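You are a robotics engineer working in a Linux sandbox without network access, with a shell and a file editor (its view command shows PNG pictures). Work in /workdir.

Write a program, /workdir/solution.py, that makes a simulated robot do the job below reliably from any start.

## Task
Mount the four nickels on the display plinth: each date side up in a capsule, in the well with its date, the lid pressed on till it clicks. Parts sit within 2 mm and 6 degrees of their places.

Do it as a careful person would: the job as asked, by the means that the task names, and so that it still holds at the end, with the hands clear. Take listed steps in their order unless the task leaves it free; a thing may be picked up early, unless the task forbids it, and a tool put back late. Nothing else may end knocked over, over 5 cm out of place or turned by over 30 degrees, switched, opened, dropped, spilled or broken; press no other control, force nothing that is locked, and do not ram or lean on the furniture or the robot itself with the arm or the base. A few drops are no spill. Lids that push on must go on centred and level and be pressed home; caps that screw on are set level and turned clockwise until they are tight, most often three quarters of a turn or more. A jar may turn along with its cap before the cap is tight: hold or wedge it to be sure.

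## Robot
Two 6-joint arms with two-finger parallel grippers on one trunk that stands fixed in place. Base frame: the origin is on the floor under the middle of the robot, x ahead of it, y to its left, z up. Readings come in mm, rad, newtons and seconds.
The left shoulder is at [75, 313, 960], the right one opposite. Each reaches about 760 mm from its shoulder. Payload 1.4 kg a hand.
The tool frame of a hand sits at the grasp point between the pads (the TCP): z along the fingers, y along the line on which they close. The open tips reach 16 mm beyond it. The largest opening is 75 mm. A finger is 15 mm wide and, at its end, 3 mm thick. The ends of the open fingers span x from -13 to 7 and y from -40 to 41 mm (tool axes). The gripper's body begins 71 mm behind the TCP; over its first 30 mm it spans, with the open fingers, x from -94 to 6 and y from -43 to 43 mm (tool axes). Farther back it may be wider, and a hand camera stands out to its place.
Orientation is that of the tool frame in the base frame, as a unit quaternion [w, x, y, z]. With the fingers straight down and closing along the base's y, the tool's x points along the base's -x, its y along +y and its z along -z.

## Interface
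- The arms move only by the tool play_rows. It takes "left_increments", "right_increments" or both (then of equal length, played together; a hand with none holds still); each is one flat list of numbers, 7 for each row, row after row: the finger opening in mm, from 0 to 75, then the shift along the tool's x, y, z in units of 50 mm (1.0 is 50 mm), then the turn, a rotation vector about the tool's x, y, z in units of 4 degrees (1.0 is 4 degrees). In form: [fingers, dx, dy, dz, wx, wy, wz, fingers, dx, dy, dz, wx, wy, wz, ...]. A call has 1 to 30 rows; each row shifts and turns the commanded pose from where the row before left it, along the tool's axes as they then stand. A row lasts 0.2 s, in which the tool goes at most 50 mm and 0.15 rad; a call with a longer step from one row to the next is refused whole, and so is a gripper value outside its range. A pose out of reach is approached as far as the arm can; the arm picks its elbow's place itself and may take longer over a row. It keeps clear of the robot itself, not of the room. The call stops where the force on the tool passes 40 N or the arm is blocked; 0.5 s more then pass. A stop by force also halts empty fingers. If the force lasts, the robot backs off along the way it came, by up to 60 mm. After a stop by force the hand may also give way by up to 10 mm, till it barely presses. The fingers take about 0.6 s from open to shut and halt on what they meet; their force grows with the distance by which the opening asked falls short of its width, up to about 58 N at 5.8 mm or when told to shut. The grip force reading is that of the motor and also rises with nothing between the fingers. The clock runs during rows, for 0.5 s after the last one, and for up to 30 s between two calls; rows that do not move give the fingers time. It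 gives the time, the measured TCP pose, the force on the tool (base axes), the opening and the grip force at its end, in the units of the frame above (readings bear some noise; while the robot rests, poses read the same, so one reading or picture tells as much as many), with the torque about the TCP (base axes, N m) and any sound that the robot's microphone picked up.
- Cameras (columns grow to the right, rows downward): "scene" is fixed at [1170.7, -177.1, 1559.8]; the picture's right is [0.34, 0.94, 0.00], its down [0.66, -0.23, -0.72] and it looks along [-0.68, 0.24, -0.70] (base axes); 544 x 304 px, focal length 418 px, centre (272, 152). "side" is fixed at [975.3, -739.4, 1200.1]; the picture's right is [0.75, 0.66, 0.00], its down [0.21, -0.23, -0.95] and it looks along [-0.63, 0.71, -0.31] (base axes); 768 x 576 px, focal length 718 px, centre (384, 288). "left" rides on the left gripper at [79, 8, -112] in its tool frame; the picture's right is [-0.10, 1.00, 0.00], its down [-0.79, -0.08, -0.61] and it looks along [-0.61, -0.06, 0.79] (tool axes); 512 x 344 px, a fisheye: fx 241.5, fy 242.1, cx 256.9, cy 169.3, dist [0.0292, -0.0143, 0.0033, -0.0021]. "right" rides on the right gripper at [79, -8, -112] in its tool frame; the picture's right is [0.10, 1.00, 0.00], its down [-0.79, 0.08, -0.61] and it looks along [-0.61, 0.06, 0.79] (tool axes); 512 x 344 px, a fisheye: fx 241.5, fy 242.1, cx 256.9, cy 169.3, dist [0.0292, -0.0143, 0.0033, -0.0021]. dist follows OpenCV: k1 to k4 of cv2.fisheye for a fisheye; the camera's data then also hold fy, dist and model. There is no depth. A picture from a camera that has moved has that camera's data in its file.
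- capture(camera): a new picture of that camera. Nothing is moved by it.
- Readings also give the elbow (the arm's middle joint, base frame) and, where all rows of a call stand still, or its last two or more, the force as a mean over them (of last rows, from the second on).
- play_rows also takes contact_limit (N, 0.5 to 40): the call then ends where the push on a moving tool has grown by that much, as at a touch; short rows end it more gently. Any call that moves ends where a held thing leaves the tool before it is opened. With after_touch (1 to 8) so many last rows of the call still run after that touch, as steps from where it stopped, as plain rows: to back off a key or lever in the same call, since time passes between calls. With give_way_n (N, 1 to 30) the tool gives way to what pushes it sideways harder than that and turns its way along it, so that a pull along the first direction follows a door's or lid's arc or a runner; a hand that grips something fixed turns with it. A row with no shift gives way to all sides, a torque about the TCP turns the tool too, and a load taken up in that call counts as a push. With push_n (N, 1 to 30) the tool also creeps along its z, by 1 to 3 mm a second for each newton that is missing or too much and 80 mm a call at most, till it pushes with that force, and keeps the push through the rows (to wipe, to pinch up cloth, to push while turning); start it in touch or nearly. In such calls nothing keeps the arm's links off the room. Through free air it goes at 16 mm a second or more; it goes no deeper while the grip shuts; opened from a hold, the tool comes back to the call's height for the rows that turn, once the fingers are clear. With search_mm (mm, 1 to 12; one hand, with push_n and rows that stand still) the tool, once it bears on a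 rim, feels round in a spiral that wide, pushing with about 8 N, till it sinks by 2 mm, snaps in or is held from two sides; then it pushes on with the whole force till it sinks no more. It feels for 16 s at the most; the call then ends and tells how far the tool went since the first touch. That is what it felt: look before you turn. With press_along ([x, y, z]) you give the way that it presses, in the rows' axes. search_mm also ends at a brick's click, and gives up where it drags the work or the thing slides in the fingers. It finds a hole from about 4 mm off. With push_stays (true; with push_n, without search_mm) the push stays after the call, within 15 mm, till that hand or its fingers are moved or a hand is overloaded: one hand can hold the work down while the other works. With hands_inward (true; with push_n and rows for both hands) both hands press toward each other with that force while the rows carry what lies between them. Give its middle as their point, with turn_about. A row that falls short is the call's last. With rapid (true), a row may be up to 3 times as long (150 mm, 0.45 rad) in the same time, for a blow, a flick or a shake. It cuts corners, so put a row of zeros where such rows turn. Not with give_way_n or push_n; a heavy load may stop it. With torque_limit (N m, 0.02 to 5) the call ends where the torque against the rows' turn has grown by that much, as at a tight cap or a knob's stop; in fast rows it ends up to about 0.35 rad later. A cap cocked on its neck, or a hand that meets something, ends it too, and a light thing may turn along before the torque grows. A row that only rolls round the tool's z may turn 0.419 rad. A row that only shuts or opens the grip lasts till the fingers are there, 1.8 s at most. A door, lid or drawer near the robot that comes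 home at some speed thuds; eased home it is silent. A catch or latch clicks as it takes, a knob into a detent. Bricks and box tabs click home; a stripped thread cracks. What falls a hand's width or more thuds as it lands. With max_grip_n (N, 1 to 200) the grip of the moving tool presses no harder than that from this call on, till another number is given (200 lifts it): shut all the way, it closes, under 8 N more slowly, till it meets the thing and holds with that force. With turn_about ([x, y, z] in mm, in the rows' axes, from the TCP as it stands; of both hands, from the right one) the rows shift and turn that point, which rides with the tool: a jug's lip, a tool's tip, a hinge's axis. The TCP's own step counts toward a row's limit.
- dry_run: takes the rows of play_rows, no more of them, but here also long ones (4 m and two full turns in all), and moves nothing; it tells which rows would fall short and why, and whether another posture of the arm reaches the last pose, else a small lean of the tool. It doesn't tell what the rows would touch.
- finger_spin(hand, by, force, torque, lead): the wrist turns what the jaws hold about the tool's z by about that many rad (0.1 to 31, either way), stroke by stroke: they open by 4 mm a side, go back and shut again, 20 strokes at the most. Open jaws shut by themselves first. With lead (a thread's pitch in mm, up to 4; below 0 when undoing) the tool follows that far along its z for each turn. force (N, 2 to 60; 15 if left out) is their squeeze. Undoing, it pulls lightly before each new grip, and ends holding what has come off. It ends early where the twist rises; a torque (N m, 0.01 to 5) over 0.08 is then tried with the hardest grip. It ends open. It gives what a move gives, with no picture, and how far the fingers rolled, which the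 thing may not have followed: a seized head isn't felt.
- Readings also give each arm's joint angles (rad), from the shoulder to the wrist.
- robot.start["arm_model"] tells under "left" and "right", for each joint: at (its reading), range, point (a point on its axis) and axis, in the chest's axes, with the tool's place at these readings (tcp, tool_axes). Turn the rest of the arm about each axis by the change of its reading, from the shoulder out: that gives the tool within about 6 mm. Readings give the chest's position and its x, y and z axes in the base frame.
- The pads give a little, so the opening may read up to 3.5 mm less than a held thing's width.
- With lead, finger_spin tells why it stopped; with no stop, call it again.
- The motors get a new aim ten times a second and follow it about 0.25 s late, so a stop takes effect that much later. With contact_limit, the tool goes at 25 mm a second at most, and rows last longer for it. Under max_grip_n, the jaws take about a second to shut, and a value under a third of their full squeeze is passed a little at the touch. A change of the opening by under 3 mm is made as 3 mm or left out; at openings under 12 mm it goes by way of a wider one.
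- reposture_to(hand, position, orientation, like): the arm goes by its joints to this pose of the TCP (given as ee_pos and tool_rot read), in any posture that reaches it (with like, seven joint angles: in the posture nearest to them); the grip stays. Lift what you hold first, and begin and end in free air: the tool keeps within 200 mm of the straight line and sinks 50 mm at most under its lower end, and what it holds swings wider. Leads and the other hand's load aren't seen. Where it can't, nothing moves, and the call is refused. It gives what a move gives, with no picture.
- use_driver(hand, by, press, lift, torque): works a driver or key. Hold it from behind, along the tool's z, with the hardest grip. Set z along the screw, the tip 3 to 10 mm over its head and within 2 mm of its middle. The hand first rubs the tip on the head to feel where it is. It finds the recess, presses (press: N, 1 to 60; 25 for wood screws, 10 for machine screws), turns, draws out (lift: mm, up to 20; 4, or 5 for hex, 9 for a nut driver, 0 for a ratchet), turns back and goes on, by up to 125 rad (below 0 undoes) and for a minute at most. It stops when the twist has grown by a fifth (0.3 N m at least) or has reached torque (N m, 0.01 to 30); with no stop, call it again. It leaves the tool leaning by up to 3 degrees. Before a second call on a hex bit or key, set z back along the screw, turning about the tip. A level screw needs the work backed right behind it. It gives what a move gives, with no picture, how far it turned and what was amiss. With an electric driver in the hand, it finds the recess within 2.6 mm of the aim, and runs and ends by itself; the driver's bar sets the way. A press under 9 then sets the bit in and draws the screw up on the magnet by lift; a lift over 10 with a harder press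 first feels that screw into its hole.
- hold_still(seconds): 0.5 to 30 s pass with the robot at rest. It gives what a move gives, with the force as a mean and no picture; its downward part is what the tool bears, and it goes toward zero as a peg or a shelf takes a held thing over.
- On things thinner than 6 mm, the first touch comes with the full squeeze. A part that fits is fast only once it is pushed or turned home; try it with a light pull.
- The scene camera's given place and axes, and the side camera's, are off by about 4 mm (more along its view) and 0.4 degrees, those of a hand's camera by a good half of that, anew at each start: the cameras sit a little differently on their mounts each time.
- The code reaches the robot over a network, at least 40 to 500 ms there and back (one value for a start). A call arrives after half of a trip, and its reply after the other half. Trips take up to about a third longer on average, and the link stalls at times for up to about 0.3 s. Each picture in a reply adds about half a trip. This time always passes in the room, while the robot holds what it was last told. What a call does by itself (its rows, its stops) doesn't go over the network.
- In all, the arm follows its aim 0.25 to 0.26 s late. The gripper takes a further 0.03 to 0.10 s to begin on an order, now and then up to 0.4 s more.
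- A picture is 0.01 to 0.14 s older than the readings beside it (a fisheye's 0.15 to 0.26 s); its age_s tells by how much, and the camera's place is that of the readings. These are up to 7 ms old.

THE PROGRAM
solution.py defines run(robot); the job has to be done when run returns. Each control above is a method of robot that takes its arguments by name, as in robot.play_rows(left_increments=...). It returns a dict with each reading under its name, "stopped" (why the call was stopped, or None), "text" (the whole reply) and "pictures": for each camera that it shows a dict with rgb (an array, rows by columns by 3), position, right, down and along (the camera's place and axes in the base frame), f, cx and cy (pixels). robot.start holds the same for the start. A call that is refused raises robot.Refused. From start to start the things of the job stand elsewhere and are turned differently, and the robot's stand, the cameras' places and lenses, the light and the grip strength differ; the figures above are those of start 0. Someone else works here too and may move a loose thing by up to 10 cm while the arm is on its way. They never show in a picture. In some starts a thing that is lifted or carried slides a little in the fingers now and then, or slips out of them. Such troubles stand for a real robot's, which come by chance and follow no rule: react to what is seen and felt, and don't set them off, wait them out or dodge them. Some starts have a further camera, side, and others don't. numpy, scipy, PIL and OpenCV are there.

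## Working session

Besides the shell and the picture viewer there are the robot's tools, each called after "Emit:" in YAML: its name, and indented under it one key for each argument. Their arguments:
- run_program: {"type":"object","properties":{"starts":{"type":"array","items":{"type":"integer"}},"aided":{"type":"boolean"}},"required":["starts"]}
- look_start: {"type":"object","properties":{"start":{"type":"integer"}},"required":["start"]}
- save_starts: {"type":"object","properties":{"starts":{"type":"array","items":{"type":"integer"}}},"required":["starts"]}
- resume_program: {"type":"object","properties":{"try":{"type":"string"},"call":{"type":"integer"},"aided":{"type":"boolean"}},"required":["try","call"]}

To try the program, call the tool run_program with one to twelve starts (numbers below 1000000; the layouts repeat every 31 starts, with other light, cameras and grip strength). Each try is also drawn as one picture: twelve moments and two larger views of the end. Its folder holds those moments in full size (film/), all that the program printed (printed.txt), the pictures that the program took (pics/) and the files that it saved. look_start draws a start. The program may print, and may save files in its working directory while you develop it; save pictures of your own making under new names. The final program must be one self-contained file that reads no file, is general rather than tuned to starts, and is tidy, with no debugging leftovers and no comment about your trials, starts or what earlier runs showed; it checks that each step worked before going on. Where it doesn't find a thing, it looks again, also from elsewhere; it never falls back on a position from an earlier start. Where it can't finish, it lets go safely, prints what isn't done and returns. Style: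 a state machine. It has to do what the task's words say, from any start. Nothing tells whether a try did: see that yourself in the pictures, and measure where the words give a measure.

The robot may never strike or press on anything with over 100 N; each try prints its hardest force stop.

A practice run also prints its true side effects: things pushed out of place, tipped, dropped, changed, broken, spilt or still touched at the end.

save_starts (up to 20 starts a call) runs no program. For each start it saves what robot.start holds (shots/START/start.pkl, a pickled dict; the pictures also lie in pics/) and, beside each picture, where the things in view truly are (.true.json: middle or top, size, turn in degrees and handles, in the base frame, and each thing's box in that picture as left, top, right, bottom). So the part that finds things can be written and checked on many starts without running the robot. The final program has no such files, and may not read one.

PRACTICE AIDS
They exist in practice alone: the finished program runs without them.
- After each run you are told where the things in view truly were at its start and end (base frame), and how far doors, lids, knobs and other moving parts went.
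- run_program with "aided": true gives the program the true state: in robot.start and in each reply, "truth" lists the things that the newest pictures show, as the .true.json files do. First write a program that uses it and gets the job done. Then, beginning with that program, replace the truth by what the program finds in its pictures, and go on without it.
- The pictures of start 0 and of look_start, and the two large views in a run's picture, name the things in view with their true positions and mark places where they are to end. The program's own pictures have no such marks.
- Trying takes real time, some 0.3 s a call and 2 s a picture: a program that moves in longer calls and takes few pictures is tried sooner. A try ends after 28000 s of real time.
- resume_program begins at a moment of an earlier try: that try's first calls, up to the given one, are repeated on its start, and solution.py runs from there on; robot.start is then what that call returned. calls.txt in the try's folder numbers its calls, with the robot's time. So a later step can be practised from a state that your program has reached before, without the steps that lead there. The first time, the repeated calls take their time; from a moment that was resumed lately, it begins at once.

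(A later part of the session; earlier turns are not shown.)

View /workdir/runs/004_start1/film.png

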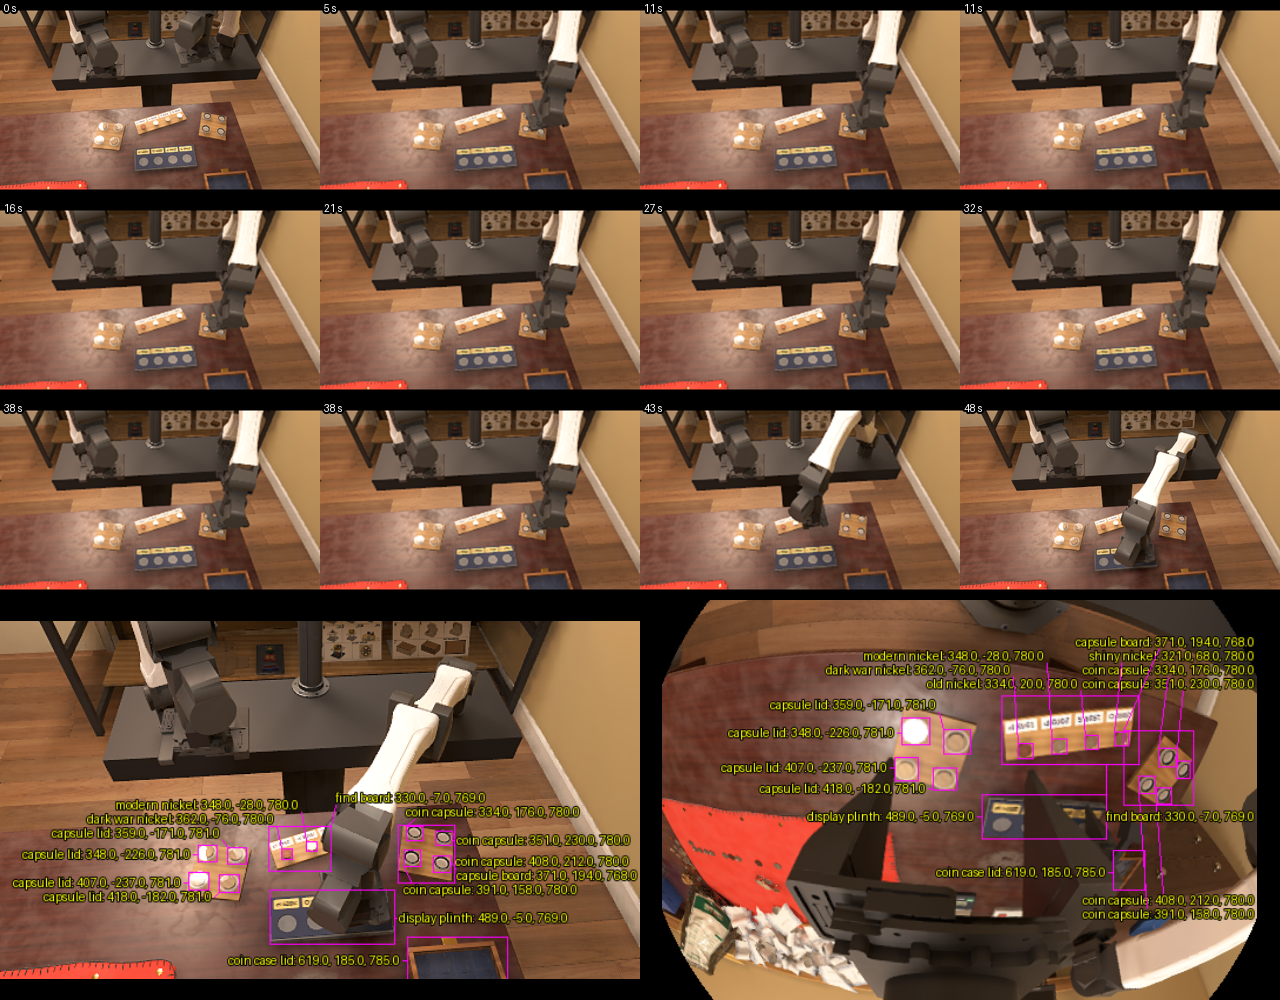

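```bash
cd /workdir && python3 -c "
import pickle,cv2,numpy as np
L=pickle.load(open('runs/004_start1/log.pkl','rb'))
for r in L[-4:]: print('\n'.join(l for l in r['text'].split('\n') if not l.startswith('right')));print()
ims=[cv2.imread(f'runs/004_start1/pics/{n}_left.png') for n in ('005','050','055','059')]
ims=[cv2.resize(i[20:260,110:430],None,fx=2.7,fy=2.7,interpolation=cv2.INTER_CUBIC) for i in ims]
cv2.imwrite('w/m.png',np.vstack([np.hstack(ims[:2]),np.hstack(ims[2:])]))
"; tail -12 runs/004_start1/calls.txt
```

```text
time_s: 44.5
left_ee_pos: [329.7, 22.3, 831.7]
left_tool_rot: [-0.012, 0.001, 1.0, 0.006]
left_contact_force: [-0.1, -0.1, -2.6]
left_wrist_torque: [-0.06, 0.02, 0.04]
left_opening: 75.0
left_finger_force: 0.1
left_joint angles: [0.723, 0.7, 0.0, 1.48, 0.988, 1.564, 0.721]
left_elbow: [203.0, 173.9, 1161.9]
left joints allow a turn about the tool's z of: [2.793, -1.222]
chest position: [0.1, -0.1, 960.1]
chest axes: [[1.0, 0.0, 0.0], [0.0, 1.0, 0.0], [0.0, 0.0, 1.0]]

time_s: 46.2
left_ee_pos: [477.6, 2.5, 850.2]
left_tool_rot: [0.053, -0.001, 0.998, -0.036]
left_contact_force: [-1.4, 0.3, -0.2]
left_wrist_torque: [-0.31, -0.37, -0.03]
left_opening: 75.0
left_finger_force: 0.0
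left_joint angles: [0.571, 1.264, 0.0, 0.335, 1.414, 1.567, 0.572]
left_elbow: [288.0, 153.2, 1040.0]
left hand out of reach, approached as far as the arm can: row 5 (row 5: joint 4 at its end (1 is at the shoulder); short by 17.0 mm and 0.0 rad)
left joints allow a turn about the tool's z of: [0.0, -1.396]
chest position: [0.1, -0.1, 960.1]
chest axes: [[1.0, 0.0, 0.0], [0.0, 1.0, 0.0], [0.0, 0.0, 1.0]]

time_s: 47.3
left_ee_pos: [451.1, 20.6, 802.4]
left_tool_rot: [-0.013, -0.002, 1.0, 0.004]
left_contact_force: [6.6, -5.2, -0.6]
left_wrist_torque: [-0.02, 0.05, 0.02]
left_opening: 45.0
left_finger_force: 0.0
left_joint angles: [0.569, 1.257, 0.0, 0.555, 1.356, 1.566, 0.572]
left_elbow: [288.0, 153.9, 1042.0]
left joints allow a turn about the tool's z of: [2.618, -1.396]
chest position: [0.1, -0.1, 960.1]
chest axes: [[1.0, 0.0, 0.0], [0.0, 1.0, 0.0], [0.0, 0.0, 1.0]]

taken

40 36.8 s play_rows
41 37.7 s play_rows
42 38.8 s play_rows
43 39.0 s capture
44 40.0 s play_rows
45 41.7 s play_rows
46 42.8 s play_rows
47 43.0 s capture
48 44.5 s play_rows
49 46.2 s play_rows
50 47.3 s play_rows
51 47.5 s capture
```

View /workdir/w/m.png

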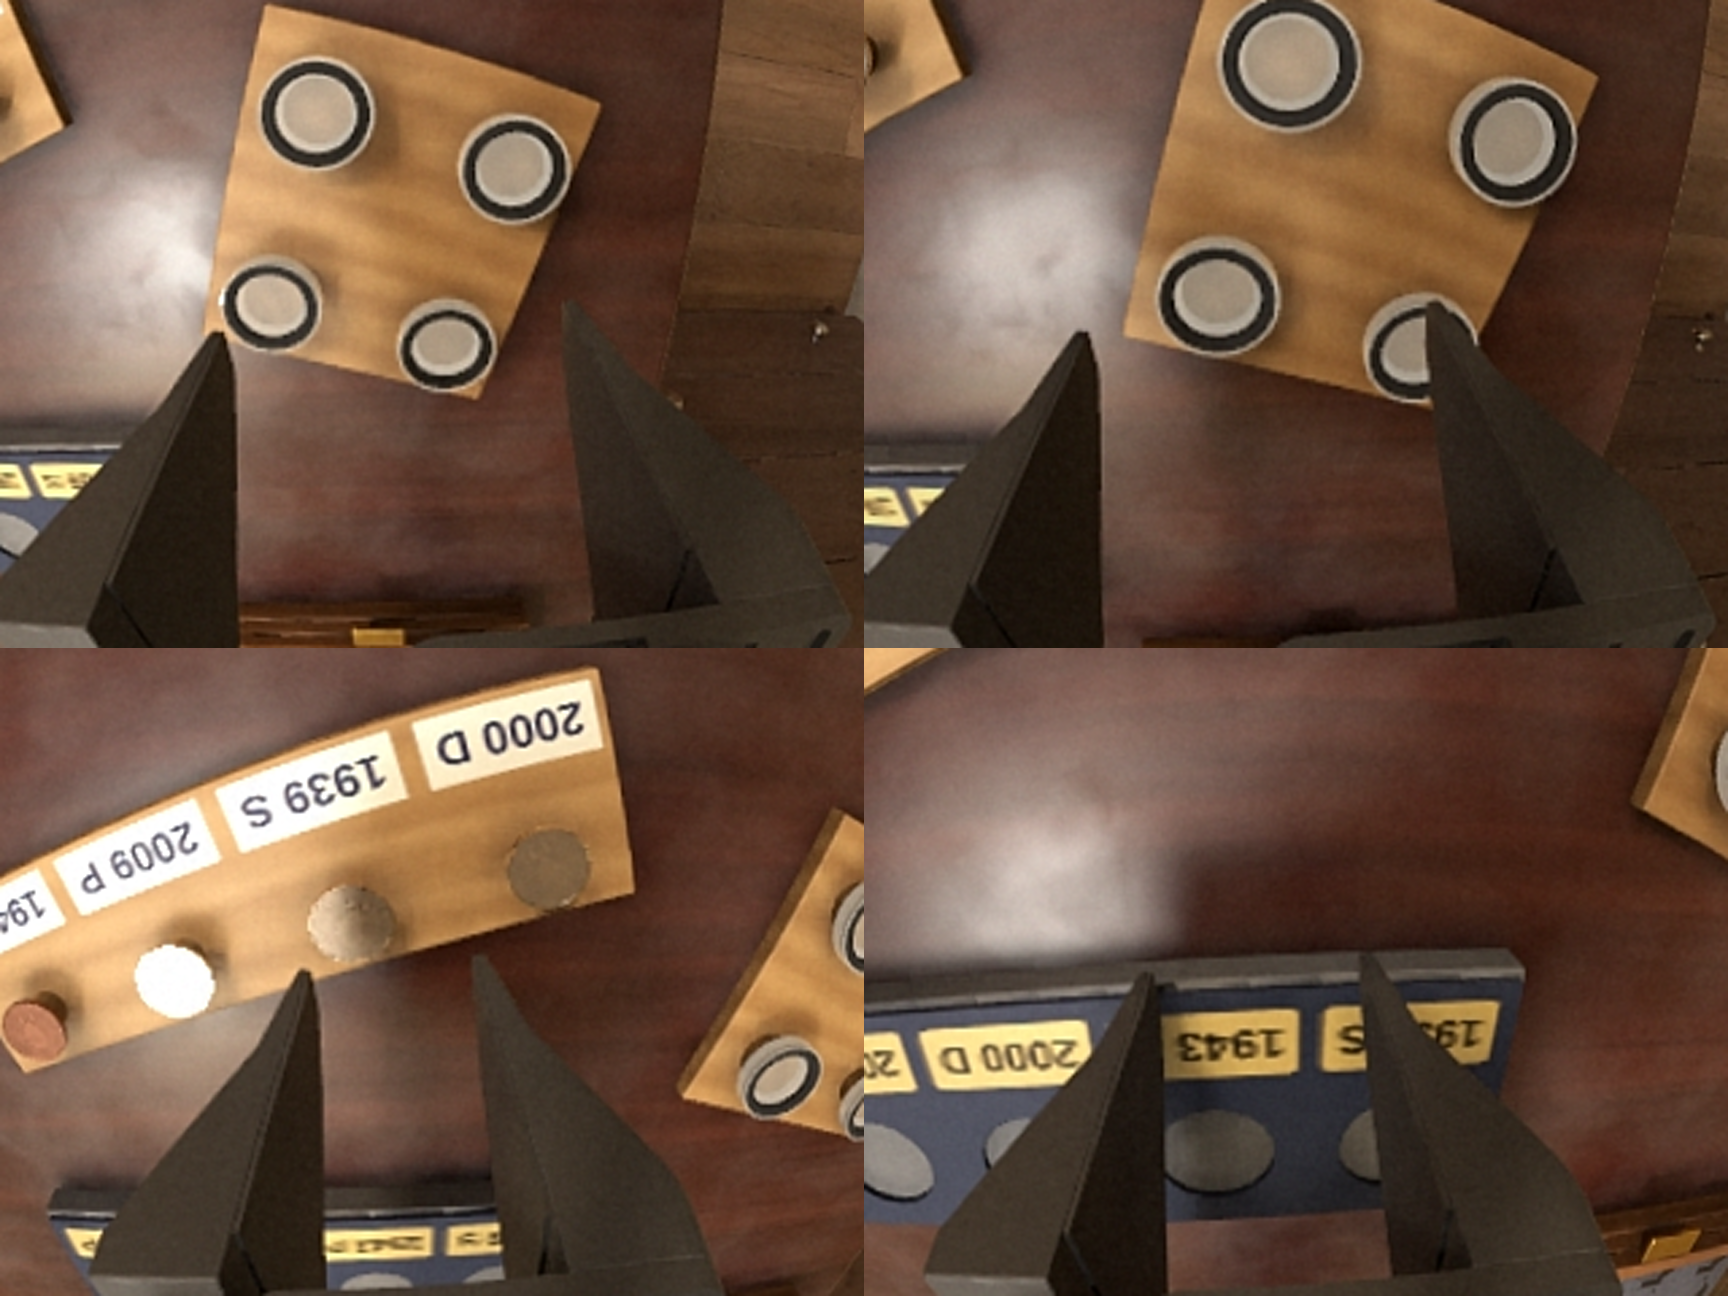

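```bash
cd /workdir && cat > w/common.py <<'E'
import json,glob,pickle,numpy as np
def truth(s):
    T={}
    for f in glob.glob(f'/workdir/shots/{s}/pics/*.true.json'):
        for t in json.load(open(f))['things']:
            T[(t['name'],tuple(t['centre']))]=t
    return list(T.values())
def layout(s):
    T={}
    for k in (s%31,s%31+31):
        for t in truth(k): T[(t['name'],tuple(t['centre']))]=t
    return list(T.values())
def start(s): return pickle.load(open(f'/workdir/shots/{s}/start.pkl','rb'))
E
python3 -c "
import sys; sys.path.insert(0,'w')
from common import *
L=np.array([60,300]);R=np.array([60,-300])
for s in range(31):
    T=layout(s)
    p=[t for t in T if t['name']=='display plinth'][0]
    a=np.radians(p['yaw']);M=np.array([[np.cos(a),-np.sin(a)],[np.sin(a),np.cos(a)]])
    W=[np.array(p['centre'][:2])+M@[x,12] for x in (-75,-25,25,75)]
    f=lambda P,B:[int(np.linalg.norm(np.array(q[:2])-B)) for q in P]
    g=lambda n:[t['centre'] for t in T if n in t['name'] and 'case' not in t['name']]
    mm=lambda l:(min(l),max(l)) if l else None
    print(s,p['centre'][:2],p['yaw'],'wells L',f(W,L),'R',f(W,R),'coin L',mm(f(g('nickel'),L)),'R',mm(f(g('nickel'),R)),'cap L',mm(f(g('coin capsule'),L)),'R',mm(f(g('coin capsule'),R)),'lid L',mm(f(g('capsule lid'),L)),'R',mm(f(g('capsule lid'),R)))
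"
```

```text
0 [652.0, 91.0] 21.0 wells L [564, 601, 639, 679] R [639, 687, 736, 785] coin L (387, 462) R (507, 610) cap L (478, 542) R (760, 841) lid L (529, 596) R (401, 467)
1 [489.0, -5.0] -90.0 wells L [497, 522, 550, 582] R [575, 544, 517, 492] coin L (349, 482) R (376, 451) cap L (299, 360) R (549, 619) lid L (557, 639) R (297, 376)
2 [673.0, -46.0] -13.0 wells L [628, 676, 724, 773] R [611, 650, 690, 732] coin L (490, 594) R (446, 516) cap L (395, 474) R (546, 628) lid L (691, 771) R (446, 522)
3 [622.0, -63.0] 152.0 wells L [744, 695, 645, 595] R [651, 616, 584, 555] coin L (474, 563) R (412, 506) cap L (381, 448) R (552, 629) lid L (717, 796) R (468, 533)
4 [600.0, -74.0] 160.0 wells L [732, 684, 635, 588] R [635, 596, 558, 523] coin L (422, 523) R (382, 479) cap L (462, 538) R (607, 689) lid L (696, 774) R (409, 477)
5 [634.0, 153.0] 24.0 wells L [527, 565, 605, 646] R [662, 710, 758, 806] coin L (353, 462) R (568, 628) cap L (398, 477) R (743, 819) lid L (460, 538) R (387, 463)
6 [618.0, -74.0] 137.0 wells L [744, 694, 645, 595] R [627, 602, 580, 563] coin L (467, 558) R (412, 506) cap L (456, 537) R (619, 698) lid L (629, 709) R (352, 419)
7 [572.0, 112.0] 157.0 wells L [619, 569, 519, 469] R [685, 658, 635, 614] coin L (360, 429) R (472, 590) cap L (443, 504) R (745, 828) lid L (606, 677) R (456, 537)
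8 [614.0, 29.0] 9.0 wells L [549, 589, 630, 673] R [580, 625, 671, 718] coin L (460, 549) R (460, 549) cap L (397, 461) R (621, 696) lid L (644, 717) R (433, 515)
9 [586.0, -58.0] -100.0 wells L [620, 637, 657, 680] R [633, 603, 575, 550] coin L (386, 508) R (494, 549) cap L (273, 356) R (589, 669) lid L (540, 611) R (337, 400)
10 [511.0, 64.0] 169.0 wells L [584, 536, 488, 441] R [622, 587, 554, 524] coin L (333, 417) R (386, 514) cap L (386, 451) R (639, 714) lid L (523, 603) R (404, 477)
11 [639.0, 34.0] -86.0 wells L [615, 636, 659, 686] R [714, 690, 668, 650] coin L (458, 532) R (510, 606) cap L (481, 562) R (716, 789) lid L (616, 697) R (454, 522)
12 [662.0, 15.0] 162.0 wells L [741, 692, 642, 593] R [725, 688, 653, 620] coin L (445, 492) R (470, 593) cap L (462, 542) R (705, 782) lid L (563, 630) R (389, 456)
13 [625.0, 26.0] 24.0 wells L [572, 602, 635, 670] R [579, 628, 678, 728] coin L (438, 515) R (503, 600) cap L (366, 426) R (647, 726) lid L (578, 635) R (381, 457)
14 [612.0, 26.0] -177.0 wells L [688, 643, 600, 558] R [703, 658, 613, 569] coin L (371, 452) R (523, 620) cap L (472, 534) R (677, 756) lid L (606, 679) R (461, 543)
15 [660.0, 158.0] -29.0 wells L [548, 596, 643, 692] R [739, 756, 776, 798] coin L (376, 453) R (539, 636) cap L (404, 471) R (721, 799) lid L (521, 600) R (472, 554)
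16 [473.0, 94.0] -100.0 wells L [457, 466, 480, 499] R [639, 598, 558, 520] coin L (289, 379) R (424, 547) cap L (265, 328) R (643, 719) lid L (539, 620) R (383, 461)
17 [559.0, 115.0] -97.0 wells L [531, 538, 550, 565] R [713, 675, 639, 605] coin L (403, 462) R (512, 625) cap L (413, 480) R (712, 789) lid L (574, 642) R (445, 516)
18 [678.0, -19.0] 101.0 wells L [735, 702, 670, 641] R [653, 661, 673, 688] coin L (441, 558) R (472, 528) cap L (469, 538) R (666, 749) lid L (646, 727) R (436, 514)
19 [550.0, -99.0] -18.0 wells L [557, 604, 651, 698] R [483, 518, 556, 595] coin L (412, 521) R (382, 473) cap L (423, 500) R (561, 643) lid L (605, 685) R (312, 380)
20 [597.0, 9.0] -167.0 wells L [676, 637, 600, 565] R [688, 640, 592, 544] coin L (422, 505) R (420, 528) cap L (376, 453) R (617, 699) lid L (631, 711) R (426, 490)
21 [616.0, 78.0] -166.0 wells L [667, 625, 585, 547] R [739, 691, 644, 597] coin L (355, 425) R (429, 555) cap L (421, 502) R (659, 737) lid L (560, 633) R (453, 516)
22 [464.0, 5.0] -101.0 wells L [484, 501, 522, 546] R [571, 532, 496, 462] coin L (336, 435) R (357, 480) cap L (329, 408) R (576, 658) lid L (603, 684) R (374, 444)
23 [622.0, 87.0] -149.0 wells L [658, 626, 595, 567] R [756, 706, 656, 606] coin L (377, 463) R (514, 608) cap L (401, 473) R (717, 792) lid L (580, 660) R (467, 548)
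24 [535.0, 114.0] -85.0 wells L [492, 510, 532, 557] R [686, 654, 625, 599] coin L (361, 434) R (485, 597) cap L (316, 393) R (675, 736) lid L (473, 554) R (378, 460)
25 [481.0, 89.0] 71.0 wells L [475, 463, 456, 454] R [502, 545, 589, 635] coin L (328, 394) R (453, 580) cap L (306, 379) R (666, 735) lid L (451, 532) R (316, 397)
26 [521.0, -12.0] -178.0 wells L [625, 583, 544, 505] R [604, 559, 515, 473] coin L (338, 471) R (397, 470) cap L (324, 400) R (567, 648) lid L (589, 663) R (365, 426)
27 [561.0, 99.0] -87.0 wells L [524, 540, 561, 585] R [695, 664, 636, 610] coin L (431, 480) R (523, 638) cap L (439, 515) R (729, 801) lid L (601, 676) R (459, 540)
28 [668.0, -15.0] -96.0 wells L [672, 687, 705, 726] R [722, 694, 669, 646] coin L (445, 548) R (547, 608) cap L (433, 503) R (699, 781) lid L (542, 616) R (387, 449)
29 [526.0, 9.0] -109.0 wells L [549, 556, 567, 582] R [627, 586, 547, 509] coin L (413, 511) R (426, 521) cap L (360, 428) R (611, 690) lid L (632, 712) R (417, 479)
30 [687.0, -99.0] -166.0 wells L [804, 769, 735, 703] R [732, 682, 632, 582] coin L (514, 600) R (473, 555) cap L (437, 518) R (608, 683) lid L (759, 837) R (509, 579)
```

```bash
cd /workdir && cat > w/kin.py <<'E'
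import numpy as np
from scipy.spatial.transform import Rotation as Rot
J=[0,1,3,4,5,6]
class Kin:
    def __init__(s,m):
        s.at=np.array(m['at'])[J]; s.pt=np.array(m['point'])[J]+[0,0,960]; s.ax=np.array(m['axis'])[J]
        s.ax/=np.linalg.norm(s.ax,axis=1)[:,None]
        s.lim=np.array(m['range'])[J]
        s.p=np.array(m['tcp'])+[0,0,960]; s.R=Rot.from_matrix(np.array(m['tool_axes']).T).as_matrix()
    def fk(s,q,jac=False):
        R=np.eye(3);t=np.zeros(3);A=[];P=[]
        for i in range(6):
            A.append(R@s.ax[i]);P.append(R@s.pt[i]+t)
            r=Rot.from_rotvec(s.ax[i]*(q[i]-s.at[i])).as_matrix()
            t=t+R@(s.pt[i]-r@s.pt[i]);R=R@r
        p=R@s.p+t;Rt=R@s.R
        if jac: return p,Rt,np.vstack([np.cross(A,p-np.array(P)).T,np.array(A).T])
        return p,Rt
    def ik(s,p,R,q):
        q=np.array(q,float)
        for _ in range(50):
            a,B,Jc=s.fk(q,True)
            e=np.r_[p-a,300*Rot.from_matrix(R@B.T).as_rotvec()];Jc[3:]*=300
            if np.abs(e).max()<1e-3:break
            d=np.linalg.solve(Jc.T@Jc+1*np.eye(6),Jc.T@e)
            q+=d*min(1,.3/np.abs(d).max())
        return q
def pose(r,h):
    q=r[h+'_tool_rot']; return np.array(r[h+'_ee_pos'],float), Rot.from_quat([q[1],q[2],q[3],q[0]]).as_matrix()
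E
python3 -c "
import sys; sys.path.insert(0,'w')
from common import *
from kin import *
np.set_printoptions(precision=3,suppress=True,linewidth=200)
s=start(1);K=Kin(s['arm_model']['left'])
print(s['arm_model']['left'])
L=pickle.load(open('runs/004_start1/log.pkl','rb'))
for r in L:
    if 'left_ee_pos' not in r: continue
    p,R=pose(r,'left');q=np.array(r['left_joint angles'])[J]
    a,B=K.fk(q)
    print(q,a-p,np.degrees(Rot.from_matrix(R@B.T).as_rotvec()),r['chest position'])
" | sed -n '1,8p;40,60p'
```

```text
{'at': [0.70511, 0.17418, 0.0, 1.47096, 1.48911, 1.5598, 0.70145], 'range': [[-2.58309, 3.01942], [-1.53589, 2.05949], [0.0, 0.0], [0.03491, 3.05433], [-1.53589, 1.53589], [0.03491, 3.10669], [-2.05949, 2.05949]], 'point': [[60.0, 300.0, -40.9], [75.2, 287.0, 0.0], [75.2, 287.0, 0.0], [110.1, 257.4, 260.0], [299.5, 96.1, 301.6], [330.0, 70.2, 227.9], [299.9, 95.3, 192.3]], 'axis': [[0.0, 0.0, -1.0], [0.6481, 0.7615, 0.0], [0.0, 0.0, 0.0], [0.6481, 0.7615, 0.0], [0.6481, 0.7615, 0.0], [0.7615, -0.6481, 0.0072], [0.0016, 0.013, 0.9999]], 'slides': [False, False, False, False, False, False, False], 'tcp': [255.7, 93.8, 61.4], 'tool_axes': [[-1.0, 0.0037, 0.0016], [0.0036, 0.9999, -0.013], [-0.0016, -0.013, -0.9999]]}
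[0.295 0.4   1.656 1.087 1.567 0.293] [0.232 0.165 0.159] [-0.05   0.081 -0.003] [0.1, -0.1, 960.1]
[0.295 0.4   1.656 1.089 1.567 0.293] [-0.228  0.104  0.244] [ 0.031 -0.029 -0.003] [0.1, -0.1, 960.1]
[0.295 0.4   1.656 1.089 1.567 0.293] [-0.328  0.104  0.144] [ 0.031 -0.029 -0.003] [0.1, -0.1, 960.1]
[0.295 0.483 1.765 0.878 1.567 0.293] [ 0.313 -0.278 -0.156] [ 0.117 -0.018  0.114] [0.1, -0.1, 960.1]
[0.295 0.487 1.766 0.878 1.567 0.293] [-0.259 -0.044 -0.395] [-0.08  -0.062  0.113] [0.1, -0.1, 960.1]
[0.293 0.489 1.766 0.878 1.567 0.293] [-0.062  0.151  0.081] [ 0.001 -0.058 -0.002] [0.1, -0.1, 960.1]
[0.291 0.49  1.766 0.878 1.567 0.293] [0.143 0.412 0.17 ] [-0.016  0.002 -0.117] [0.1, -0.1, 960.1]
[0.288 0.496 1.777 0.876 1.569 0.286] [ 0.341 -0.058  0.071] [-0.027  0.014 -0.118] [0.1, -0.1, 960.1]
[0.288 0.496 1.778 0.874 1.569 0.286] [ 0.063  0.005 -0.098] [-0.011 -0.045 -0.118] [0.1, -0.1, 960.1]
[0.356 0.63  1.662 0.852 1.567 0.353] [-0.346 -0.237 -0.149] [0.036 0.017 0.054] [0.1, -0.1, 960.1]
[0.356 0.606 1.621 0.937 1.567 0.354] [-0.215  0.111 -0.423] [-0.019 -0.141 -0.005] [0.1, -0.1, 960.1]
[0.723 0.66  1.48  0.997 1.562 0.719] [-0.389 -0.177  0.341] [ 0.086 -0.026 -0.002] [0.1, -0.1, 960.1]
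[0.724 0.709 1.518 0.901 1.564 0.721] [-0.105  0.133 -0.107] [-0.117 -0.022 -0.058] [0.1, -0.1, 960.1]
[0.723 0.7   1.48  0.988 1.564 0.721] [-0.273 -0.248  0.068] [-0.028 -0.023 -0.008] [0.1, -0.1, 960.1]
[0.571 1.264 0.335 1.414 1.567 0.572] [ 0.287  0.031 -0.404] [ 0.029 -0.001  0.07 ] [0.1, -0.1, 960.1]
[0.569 1.257 0.555 1.356 1.566 0.572] [ 0.028  0.065 -0.323] [-0.134  0.061  0.053] [0.1, -0.1, 960.1]
```

```bash
cd /workdir && cat > w/exp.py <<'E'
import sys,time,pickle
sys.path.insert(0,'/workdir/w')
from kin import *
np.set_printoptions(precision=2,suppress=True,linewidth=200)
def tool(yaw,tilt):
    return Rot.from_euler('z',yaw,degrees=True).as_matrix()@Rot.from_euler('y',-tilt,degrees=True).as_matrix()@np.diag([-1.,1,-1])
class A:
    def __init__(s,robot,h,log):
        s.robot=robot;s.h=h;s.r=robot.start;s.K=Kin(robot.start['arm_model'][h]);s.pc,s.Rc=pose(s.r,h);s.op=75;s.log=log
        s.qc=s.q()
    def q(s): return np.array(s.r[s.h+'_joint angles'])[J]
    def qfine(s):
        p,R=pose(s.r,s.h);q=s.q();a,B,Jc=s.K.fk(q,True)
        M=np.vstack([Jc[:3]/0.06,np.eye(6)/0.0003,Jc[3:]/0.0006]);e=np.r_[(p-a)/0.06,np.zeros(6),Rot.from_matrix(R@B.T).as_rotvec()/0.0006]
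        return q+np.linalg.lstsq(M,e,rcond=None)[0]
    def rep(s,p,R):
        x=Rot.from_matrix(R).as_quat()
        s.r=s.robot.reposture_to(hand=s.h,position=[float(v) for v in p],orientation=[float(x[3]),*map(float,x[:3])])
        s.pc,s.Rc=np.array(p,float),R;s.show('rep')
    def path(s,poses,op=None,**kw):
        if op is not None:s.op=op
        rows=[]
        for p,R in poses:
            rows+=[s.op,*(s.Rc.T@(p-s.pc)/50),*(Rot.from_matrix(s.Rc.T@R).as_rotvec()/np.radians(4))]
            s.pc,s.Rc=np.array(p,float),R
        s.r=s.robot.play_rows(**{s.h+'_increments':[float(x) for x in rows]},**kw);s.show('')
    def go(s,p,R=None,op=None,n=None,still=0,**kw):
        p=np.array(p,float);R=s.Rc if R is None else R
        rv=Rot.from_matrix(s.Rc.T@R).as_rotvec()
        n=n or int(max(1,np.ceil(np.linalg.norm(p-s.pc)/30),np.ceil(np.linalg.norm(rv)/0.12)))
        s.path([(s.pc+(p-s.pc)*i/n,s.Rc@Rot.from_rotvec(rv*i/n).as_matrix()) for i in range(1,n+1)]+[(p,R)]*still,op,**kw)
    def goq(s,q,**kw): s.go(*s.K.fk(q),**kw)
    def show(s,tag):
        r=s.r;m,Rm=pose(r,s.h);s.qc=s.K.ik(s.pc,s.Rc,s.q())
        ex=[l for l in r['text'].split('\n') if not l.startswith(('left_','right_','chest','time_s')) and 'joints allow' not in l]
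        print(tag,'t',r['time_s'],'cmd',s.pc,'err',m-s.pc,'dq',1000*(s.qfine()-s.qc),'F',r[s.h+'_contact_force'],'op',r[s.h+'_opening'],r[s.h+'_finger_force'],r['stopped'] or '',*ex)
        s.log.append(dict(kind='move',h=s.h,r=r,pc=s.pc,Rc=s.Rc,qc=s.qc,q=s.qfine(),tag=tag))
    def hold(s,t):
        s.r=s.robot.hold_still(seconds=t);s.show('hold')
    def cap(s,c=None):
        r=s.robot.capture(camera=c or s.h);s.log.append(dict(kind='pic',h=s.h,c=c or s.h,r=r,last=s.r));return r
E
cat > solution.py <<'E'
import sys; sys.path.insert(0,'/workdir/w')
from exp import *
def run(robot):
    log=[];a=A(robot,'left',log)
    a.rep([430,60,880],tool(-33,30))
    a.hold(1);a.hold(3);a.hold(10)
    q0=a.qc.copy();st=np.array([2,2,2.5,5,5,5])*1e-3
    for k in [*range(1,11),*range(9,-11,-1),*range(-9,1)]:
        a.goq(q0+k*st)
    a.cap()
    a.go([440,20,850],op=0);a.cap()
    a.go([410,20,800]);a.cap()
    a.go([420,0,788]);a.cap();a.cap('side')
    for i in range(12):
        a.go(a.pc+[4,0,0])
    a.cap();a.cap('side')
    a.go(a.pc+[-20,0,60])
    a.cap('scene')
    pickle.dump(log,open('log.pkl','wb'))
E
```

```text
(no output)
```

Emit:
run_program:
  starts: [1]
  aided: true

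```text
start 1: the program ran to its end; ended at 71 s after 68 calls; force stops 0; side effects: none; picture: runs/005_start1/film.png
truly, at the start (base frame, mm): display plinth middle [489.0, -5.0, 769.0], turned -90.0 degrees; coin capsule middle [351.0, 230.0, 780.0], turned -107.0 degrees; old nickel middle [334.0, 20.0, 780.0], turned -104.0 degrees; coin capsule middle [334.0, 176.0, 780.0], turned -107.0 degrees; dark war nickel middle [362.0, -76.0, 780.0], turned -79.0 degrees; coin capsule middle [408.0, 212.0, 780.0], turned -107.0 degrees; shiny nickel middle [321.0, 68.0, 780.0], turned -54.0 degrees; coin capsule middle [391.0, 158.0, 780.0], turned -107.0 degrees; modern nickel middle [348.0, -28.0, 780.0], turned -29.0 degrees; capsule lid middle [359.0, -171.0, 781.0], turned -101.0 degrees; capsule lid middle [348.0, -226.0, 781.0], turned -101.0 degrees; capsule lid middle [418.0, -182.0, 781.0], turned -101.0 degrees; capsule lid middle [407.0, -237.0, 781.0], turned -101.0 degrees; lid board middle [383.0, -204.0, 771.0], turned -101.0 degrees; find board middle [330.0, -7.0, 769.0], turned -74.0 degrees; capsule board middle [371.0, 194.0, 768.0], turned -107.0 degrees
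truly, at the end (base frame, mm): display plinth middle [490.0, -5.0, 769.0], turned -90.0 degrees; coin capsule middle [351.0, 230.0, 780.0], turned -107.0 degrees; old nickel middle [334.0, 20.0, 780.0], turned -104.0 degrees; coin capsule middle [334.0, 176.0, 780.0], turned -107.0 degrees; dark war nickel middle [362.0, -76.0, 780.0], turned -79.0 degrees; coin capsule middle [408.0, 212.0, 780.0], turned -107.0 degrees; shiny nickel middle [321.0, 68.0, 780.0], turned -54.0 degrees; coin capsule middle [391.0, 158.0, 780.0], turned -107.0 degrees; modern nickel middle [348.0, -28.0, 780.0], turned -29.0 degrees; capsule lid middle [359.0, -171.0, 781.0], turned -101.0 degrees; capsule lid middle [348.0, -226.0, 781.0], turned -101.0 degrees; capsule lid middle [418.0, -182.0, 781.0], turned -101.0 degrees; capsule lid middle [407.0, -237.0, 781.0], turned -101.0 degrees; find board middle [330.0, -7.0, 769.0], turned -74.0 degrees; capsule board middle [371.0, 194.0, 768.0], turned -107.0 degrees; lid board middle [383.0, -204.0, 771.0], turned -101.0 degrees
truly, parts that move: coin case lid turns from 0 (shut) to 105 (open) degrees: -0 at the start, -0 to -0 on the way, -0 at the end
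 F [1.7, -0.8, 0.6] op 75.0 0.0 
 t 51.7 cmd [433.84  58.18 884.14] err [ 3.76 -1.98  3.16] dq [-1.4   0.83 -9.02 -6.51 -1.81 -3.31] F [0.5, -0.2, 0.0] op 75.0 0.0 
 t 52.6 cmd [431.92  59.08 882.06] err [ 4.48 -2.38  3.94] dq [ -3.82  -1.69  -6.57 -12.18  -8.69  -4.6 ] F [1.1, -0.7, 1.0] op 75.0 0.1 
 t 53.5 cmd [430.  60. 880.] err [ 2.9 -1.4  4.1] dq [-3.6  -3.1  -8.49 -0.86 -8.39 -4.38] F [-1.6, 1.6, 0.1] op 75.0 0.1 
 t 54.9 cmd [440.  20. 850.] err [-1.2  3.6  1.2] dq [-6.91 -8.24  5.99  8.38 -8.6  -7.99] F [-4.6, 3.3, 0.3] op 0.0 40.4 
 t 56.3 cmd [410.  20. 800.] err [ 2.6 -0.6  6. ] dq [ -4.78 -11.14  -7.25   9.32  -7.56  -6.34] F [1.9, -0.4, 1.9] op 0.0 41.1 
 t 57.5 cmd [420.   0. 788.] err [-2.4  2.9  1.9] dq [ -3.86 -15.33  18.03  -2.69  -8.    -5.84] F [-2.9, 2.5, 0.7] op 0.0 40.3 
 t 58.9 cmd [424.   0. 788.] err [-1.5  0.   3.2] dq [  0.26 -14.85  14.45  -7.84  -5.93  -2.67] F [-3.0, 1.6, 1.0] op 0.0 39.7 
 t 59.9 cmd [428.   0. 788.] err [-1.7 -1.4  2.8] dq [  3.12 -12.02  11.54  -8.06  -3.33   2.42] F [-3.5, 2.2, 0.7] op 0.0 40.6 
 t 60.8 cmd [432.   0. 788.] err [-1.7 -1.9  3. ] dq [  4.94 -12.35  11.55  -8.84  -0.27   4.7 ] F [-2.9, 2.0, 0.5] op 0.0 40.1 
 t 61.6 cmd [436.   0. 788.] err [-0.7 -1.   2.9] dq [  2.36 -10.33   8.25  -5.94   0.71   4.69] F [-3.4, 1.2, 0.4] op 0.0 40.3 
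 t 62.5 cmd [440.   0. 788.] err [-3.8 -1.1  1.9] dq [  6.08 -10.8   10.02   1.97  -0.56   5.59] F [-4.3, 2.8, 0.0] op 0.0 40.1 
 t 63.5 cmd [444.   0. 788.] err [-7.5 -0.9 -0.1] dq [ 9.39 -9.37 11.79 11.62 -2.79  7.71] F [-5.5, 2.7, 0.2] op 0.0 40.7 
 t 64.4 cmd [448.   0. 788.] err [-11.2  -0.6  -0.5] dq [ 12.18 -12.08  15.42  20.95  -6.46  10.5 ] F [-5.0, 2.6, -0.6] op 0.0 40.1 
 t 65.3 cmd [452.   0. 788.] err [-14.7  -0.3  -1.4] dq [ 13.24 -13.29  18.01  30.6  -14.48  10.34] F [-5.4, 1.6, 1.1] op 0.0 40.4 
 t 66.2 cmd [456.   0. 788.] err [-18.4   0.   -1.4] dq [ 14.44 -16.43  19.74  44.06 -22.42  11.33] F [-6.8, 1.8, 0.5] op 0.0 40.7 
 t 67.1 cmd [460.   0. 788.] err [-21.8   0.5  -1.3] dq [ 16.28 -18.37  19.34  58.76 -26.44  12.87] F [-7.3, 2.9, 2.2] op 0.0 40.9 
 t 68.0 cmd [464.   0. 788.] err [-25.3   0.8  -1.5] dq [ 17.82 -20.26  19.8   72.78 -32.5   13.38] F [-8.9, 2.1, 4.3] op 0.0 40.8 
 t 68.9 cmd [468.   0. 788.] err [-29.    1.1  -1.5] dq [ 19.54 -21.89  19.29  87.9  -38.54  14.84] F [-10.5, 3.4, 3.2] op 0.0 40.6 
 t 70.8 cmd [448.   0. 848.] err [ 0.3 -1.4 -5. ] dq [ -1.15  11.75   2.05 -13.78  -9.98  -5.25] F [-0.4, -0.2, -0.7] op 0.0 40.7
```

```bash
cd /workdir; cat $(ls -d runs/* | tail -1)/printed.txt | cut -c1-250
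```

```text
rep t 1.2 cmd [430.  60. 880.] err [ 1.3 -3.5  7.4] dq [  6.37 -12.31  -7.81   2.68   5.08   3.78] F [0.6, -1.0, 1.6] op 75.0 0.0 
hold t 2.9 cmd [430.  60. 880.] err [ 1.5 -3.   6.1] dq [ 4.54 -9.37 -7.23  0.92  3.29  3.47] F [-1.1, 0.3, 0.2] op 75.0 0.1 
hold t 6.6 cmd [430.  60. 880.] err [ 1.5 -2.8  5.9] dq [ 4.27 -8.48 -7.49  1.06  3.37  3.4 ] F [-1.4, 0.8, 0.7] op 75.0 0.0 
hold t 17.3 cmd [430.  60. 880.] err [ 1.3 -2.2  5.2] dq [ 3.57 -7.72 -6.6   1.55  3.78  3.66] F [-1.3, 0.1, 1.5] op 75.0 0.1 
 t 18.2 cmd [428.07  60.93 877.97] err [ 2.13 -2.43  6.13] dq [  1.54 -10.06  -5.13  -3.33  -1.42  -1.29] F [0.4, -0.7, 1.0] op 75.0 0.0 
 t 19.1 cmd [426.14  61.88 875.96] err [ 0.46 -1.18  4.94] dq [  0.12 -10.08  -3.15   3.49  -4.62  -2.67] F [-2.1, 1.7, 0.5] op 75.0 0.1 
 t 20.0 cmd [424.21  62.84 873.97] err [ 1.09 -1.64  5.13] dq [ -1.36 -11.13  -1.13  -2.    -9.63  -7.56] F [1.3, -0.7, 1.3] op 75.0 0.0 
 t 20.9 cmd [422.27  63.81 872.01] err [ 1.43 -1.61  5.49] dq [ -0.41 -11.    -2.73  -1.42  -5.6   -3.81] F [-0.6, 1.5, 0.3] op 75.0 0.1 
 t 21.8 cmd [420.32  64.79 870.08] err [ 3.38 -2.09  6.62] dq [ -2.34 -10.98  -5.77  -4.84  -7.58  -8.44] F [0.3, 1.1, 0.8] op 75.0 0.1 
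 t 22.7 cmd [418.37  65.79 868.17] err [ 3.53 -2.39  7.13] dq [ -2.71 -11.6   -6.55  -4.67  -8.39  -3.53] F [-0.3, 0.9, 1.5] op 75.0 0.1 
 t 23.6 cmd [416.42  66.8  866.28] err [ 1.78 -0.4   4.82] dq [-4.29 -9.64 -3.48  1.41 -8.59 -6.26] F [1.3, 1.4, 0.6] op 75.0 0.1 
 t 24.5 cmd [414.47  67.83 864.42] err [ 3.23 -1.53  6.28] dq [ -1.85 -10.39  -6.2   -2.36  -3.39  -6.39] F [1.0, 0.4, 1.5] op 75.0 0.1 
 t 25.4 cmd [412.51  68.86 862.58] err [ 3.69 -1.66  6.22] dq [ -2.29 -11.75  -3.43  -7.48  -4.26  -7.57] F [1.7, 0.5, 1.6] op 75.0 0.2 
 t 26.3 cmd [410.54  69.91 860.77] err [ 3.46 -1.81  5.63] dq [ -3.75 -10.44  -3.86  -6.7   -9.4   -7.87] F [-0.7, 1.1, 1.2] op 75.0 0.1 
 t 27.2 cmd [412.51  68.86 862.58] err [ 1.39 -0.66  3.62] dq [-1.77 -8.21 -1.1  -1.67 -4.51 -4.44] F [-1.3, 2.3, 0.5] op 75.0 0.0 
 t 28.1 cmd [414.47  67.83 864.42] err [-0.17  0.17  1.98] dq [ 0.05 -6.31  1.37  1.55  0.2   0.57] F [-2.4, 1.5, 0.4] op 75.0 0.0 
 t 29.0 cmd [416.42  66.8  866.28] err [-1.42  1.    0.32] dq [ 1.98 -4.39  4.22  2.87  5.73  3.32] F [-1.2, 0.1, -0.2] op 75.0 0.0 
 t 29.9 cmd [418.37  65.79 868.17] err [-2.57  2.11 -1.27] dq [ 1.09 -2.47  5.82  7.04  6.59  5.57] F [-2.3, 1.3, -0.1] op 75.0 0.0 
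 t 30.8 cmd [420.32  64.79 870.08] err [-3.32  1.21 -1.18] dq [ 3.44 -1.84  4.58  8.97  6.17  6.73] F [0.4, -1.3, 0.2] op 75.0 0.0 
 t 31.7 cmd [422.27  63.81 872.01] err [-3.47  1.79 -2.71] dq [3.46 1.6  4.44 9.65 9.19 8.61] F [-3.5, 2.2, -0.7] op 75.0 0.0 
 t 32.6 cmd [424.21  62.84 873.97] err [-3.91  1.76 -3.77] dq [ 4.25  3.11  5.94  8.91  9.63 11.25] F [-1.9, 1.4, -0.6] op 75.0 0.1 
 t 33.5 cmd [426.14  61.88 875.96] err [-4.94  1.92 -5.06] dq [ 3.77  5.03  7.06 10.25  4.43  4.48] F [-3.8, 2.5, -0.9] op 75.0 0.1 
 t 34.4 cmd [428.07  60.93 877.97] err [-3.97  1.37 -5.37] dq [4.24 6.14 7.75 4.88 7.31 7.57] F [-0.4, 0.2, -0.6] op 75.0 0.0 
 t 35.3 cmd [430.  60. 880.] err [-4.3  1.8 -5.8] dq [ 3.74  8.23  4.83 10.19  7.29  9.41] F [-2.6, 1.0, -0.9] op 75.0 0.1 
 t 36.2 cmd [431.92  59.08 882.06] err [-4.22  1.82 -6.76] dq [ 4.8  10.    5.95  8.   10.37  8.48] F [-3.6, 0.1, -0.2] op 75.0 0.1 
 t 37.1 cmd [433.84  58.18 884.14] err [-4.74  2.02 -7.44] dq [ 5.85 11.85  4.72 11.35 12.41  8.92] F [-1.3, -0.5, -0.4] op 75.0 0.0 
 t 38.0 cmd [435.74  57.29 886.24] err [-5.34  1.51 -7.84] dq [ 4.83 12.34  4.67 12.36  4.35  3.68] F [2.4, -0.4, -1.4] op 75.0 0.0 
 t 39.0 cmd [437.65  56.41 888.37] err [-5.05  1.19 -8.07] dq [ 5.43 14.16  2.36 13.75  6.14  4.91] F [1.9, -2.2, -1.9] op 75.0 0.0 
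 t 39.9 cmd [439.54  55.55 890.52] err [-4.54  1.15 -9.32] dq [ 6.76 16.46  4.42  8.11 11.32  6.71] F [0.5, -0.7, -0.7] op 75.0 0.0 
 t 40.8 cmd [441.43  54.7  892.69] err [-5.43  2.3  -9.99] dq [ 3.11 15.9   6.29 12.15  4.73  7.95] F [-0.4, 0.4, -1.2] op 75.0 0.0 
 t 41.8 cmd [443.31  53.86 894.89] err [-4.51  1.54 -8.69] dq [ 4.33 14.99  3.34 11.17  7.5   7.45] F [2.2, -1.8, -1.1] op 75.0 0.1 
 t 42.6 cmd [445.19  53.04 897.11] err [ -5.29   2.06 -10.11] dq [ 5.46 16.97  3.91 14.82 10.58  9.07] F [-2.9, 0.2, -1.9] op 75.0 0.0 
 t 43.6 cmd [447.06  52.24 899.36] err [-4.36  1.56 -8.86] dq [ 5.15 13.09  7.33  6.24 10.2   7.18] F [0.5, -0.3, -1.4] op 75.0 0.0 
 t 44.5 cmd [448.92  51.44 901.62] err [ -6.02   2.16 -10.82] dq [ 6.36 15.39  8.42 11.67 11.53  8.57] F [-0.1, -1.2, -1.5] op 75.0 0.1 
 t 45.4 cmd [447.06  52.24 899.36] err [-2.96  0.36 -7.66] dq [ 4.78 13.08  5.51  0.57  6.68  3.5 ] F [-0.8, -0.2, -0.8] op 75.0 0.1 
 t 46.3 cmd [445.19  53.04 897.11] err [-1.19 -0.34 -5.61] dq [ 3.1  11.25  3.28 -4.38  3.37  0.53] F [1.3, -0.3, -0.2] op 75.0 0.1 
 t 47.2 cmd [443.31  53.86 894.89] err [-0.31 -0.76 -3.89] dq [ 2.26  9.37  0.38 -3.86  0.61 -2.32] F [-0.9, -1.3, -1.1] op 75.0 0.1 
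 t 48.1 cmd [441.43  54.7  892.69] err [ 1.47 -1.9  -1.59] dq [ 0.26  7.29 -2.26 -8.95 -6.34 -6.81] F [2.9, -2.6, 0.4] op 75.0 0.0 
 t 49.0 cmd [439.54  55.55 890.52] err [ 2.06 -2.45 -0.22] dq [ 1.04  5.73 -4.52 -8.76 -4.55 -4.58] F [-0.8, 0.5, 0.0] op 75.0 0.0 
 t 49.9 cmd [437.65  56.41 888.37] err [ 2.35 -2.61  0.53] dq [  0.     3.7   -3.45 -11.52  -7.97  -9.41] F [-0.3, 0.7, 0.0] op 75.0 0.0 
 t 50.8 cmd [435.74  57.29 886.24] err [ 3.06 -2.79  2.16] dq [ -0.95   1.57  -5.66 -10.96  -9.06  -7.61] F [1.7, -0.8, 0.6] op 75.0 0.0 
 t 51.7 cmd [433.84  58.18 884.14] err [ 3.76 -1.98  3.16] dq [-1.4   0.83 -9.02 -6.51 -1.81 -3.31] F [0.5, -0.2, 0.0] op 75.0 0.0 
 t 52.6 cmd [431.92  59.08 882.06] err [ 4.48 -2.38  3.94] dq [ -3.82  -1.69  -6.57 -12.18  -8.69  -4.6 ] F [1.1, -0.7, 1.0] op 75.0 0.1 
 t 53.5 cmd [430.  60. 880.] err [ 2.9 -1.4  4.1] dq [-3.6  -3.1  -8.49 -0.86 -8.39 -4.38] F [-1.6, 1.6, 0.1] op 75.0 0.1 
 t 54.9 cmd [440.  20. 850.] err [-1.2  3.6  1.2] dq [-6.91 -8.24  5.99  8.38 -8.6  -7.99] F [-4.6, 3.3, 0.3] op 0.0 40.4 
 t 56.3 cmd [410.  20. 800.] err [ 2.6 -0.6  6. ] dq [ -4.78 -11.14  -7.25   9.32  -7.56  -6.34] F [1.9, -0.4, 1.9] op 0.0 41.1 
 t 57.5 cmd [420.   0. 788.] err [-2.4  2.9  1.9] dq [ -3.86 -15.33  18.03  -2.69  -8.    -5.84] F [-2.9, 2.5, 0.7] op 0.0 40.3 
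 t 58.9 cmd [424.   0. 788.] err [-1.5  0.   3.2] dq [  0.26 -14.85  14.45  -7.84  -5.93  -2.67] F [-3.0, 1.6, 1.0] op 0.0 39.7 
 t 59.9 cmd [428.   0. 788.] err [-1.7 -1.4  2.8] dq [  3.12 -12.02  11.54  -8.06  -3.33   2.42] F [-3.5, 2.2, 0.7] op 0.0 40.6 
 t 60.8 cmd [432.   0. 788.] err [-1.7 -1.9  3. ] dq [  4.94 -12.35  11.55  -8.84  -0.27   4.7 ] F [-2.9, 2.0, 0.5] op 0.0 40.1 
 t 61.6 cmd [436.   0. 788.] err [-0.7 -1.   2.9] dq [  2.36 -10.33   8.25  -5.94   0.71   4.69] F [-3.4, 1.2, 0.4] op 0.0 40.3 
 t 62.5 cmd [440.   0. 788.] err [-3.8 -1.1  1.9] dq [  6.08 -10.8   10.02   1.97  -0.56   5.59] F [-4.3, 2.8, 0.0] op 0.0 40.1 
 t 63.5 cmd [444.   0. 788.] err [-7.5 -0.9 -0.1] dq [ 9.39 -9.37 11.79 11.62 -2.79  7.71] F [-5.5, 2.7, 0.2] op 0.0 40.7 
 t 64.4 cmd [448.   0. 788.] err [-11.2  -0.6  -0.5] dq [ 12.18 -12.08  15.42  20.95  -6.46  10.5 ] F [-5.0, 2.6, -0.6] op 0.0 40.1 
 t 65.3 cmd [452.   0. 788.] err [-14.7  -0.3  -1.4] dq [ 13.24 -13.29  18.01  30.6  -14.48  10.34] F [-5.4, 1.6, 1.1] op 0.0 40.4 
 t 66.2 cmd [456.   0. 788.] err [-18.4   0.   -1.4] dq [ 14.44 -16.43  19.74  44.06 -22.42  11.33] F [-6.8, 1.8, 0.5] op 0.0 40.7 
 t 67.1 cmd [460.   0. 788.] err [-21.8   0.5  -1.3] dq [ 16.28 -18.37  19.34  58.76 -26.44  12.87] F [-7.3, 2.9, 2.2] op 0.0 40.9 
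 t 68.0 cmd [464.   0. 788.] err [-25.3   0.8  -1.5] dq [ 17.82 -20.26  19.8   72.78 -32.5   13.38] F [-8.9, 2.1, 4.3] op 0.0 40.8 
 t 68.9 cmd [468.   0. 788.] err [-29.    1.1  -1.5] dq [ 19.54 -21.89  19.29  87.9  -38.54  14.84] F [-10.5, 3.4, 3.2] op 0.0 40.6 
 t 70.8 cmd [448.   0. 848.] err [ 0.3 -1.4 -5. ] dq [ -1.15  11.75   2.05 -13.78  -9.98  -5.25] F [-0.4, -0.2, -0.7] op 0.0 40.7 
```

```bash
cd /workdir && ls runs/005_start1/pics/*.png; tail -14 runs/005_start1/calls.txt; python3 -c "
import pickle,cv2,numpy as np,glob
F=sorted(glob.glob('runs/005_start1/pics/*_left.png'))[1:]
ims=[cv2.resize(cv2.imread(f)[40:300,60:450],None,fx=2,fy=2,interpolation=cv2.INTER_CUBIC) for f in (F[0],F[1],F[3],F[4])]
S=sorted(glob.glob('runs/005_start1/pics/*_side.png'))[1:]
ims+=[cv2.resize(cv2.imread(f)[260:520,300:690],None,fx=2,fy=2,interpolation=cv2.INTER_CUBIC) for f in S]
cv2.imwrite('w/m.png',np.vstack([np.hstack(ims[i:i+2]) for i in (0,2,4)]))
"
```

```text
runs/005_start1/pics/000_left.png
runs/005_start1/pics/000_right.png
runs/005_start1/pics/000_scene.png
runs/005_start1/pics/000_side.png
runs/005_start1/pics/053_left.png
runs/005_start1/pics/055_left.png
runs/005_start1/pics/058_left.png
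runs/005_start1/pics/060_left.png
runs/005_start1/pics/061_side.png
runs/005_start1/pics/076_left.png
runs/005_start1/pics/077_side.png
runs/005_start1/pics/079_scene.png
55 60.8 s play_rows
56 61.6 s play_rows
57 62.5 s play_rows
58 63.5 s play_rows
59 64.4 s play_rows
60 65.3 s play_rows
61 66.2 s play_rows
62 67.1 s play_rows
63 68.0 s play_rows
64 68.9 s play_rows
65 69.1 s capture
66 69.3 s capture
67 70.8 s play_rows
68 71.0 s capture
```

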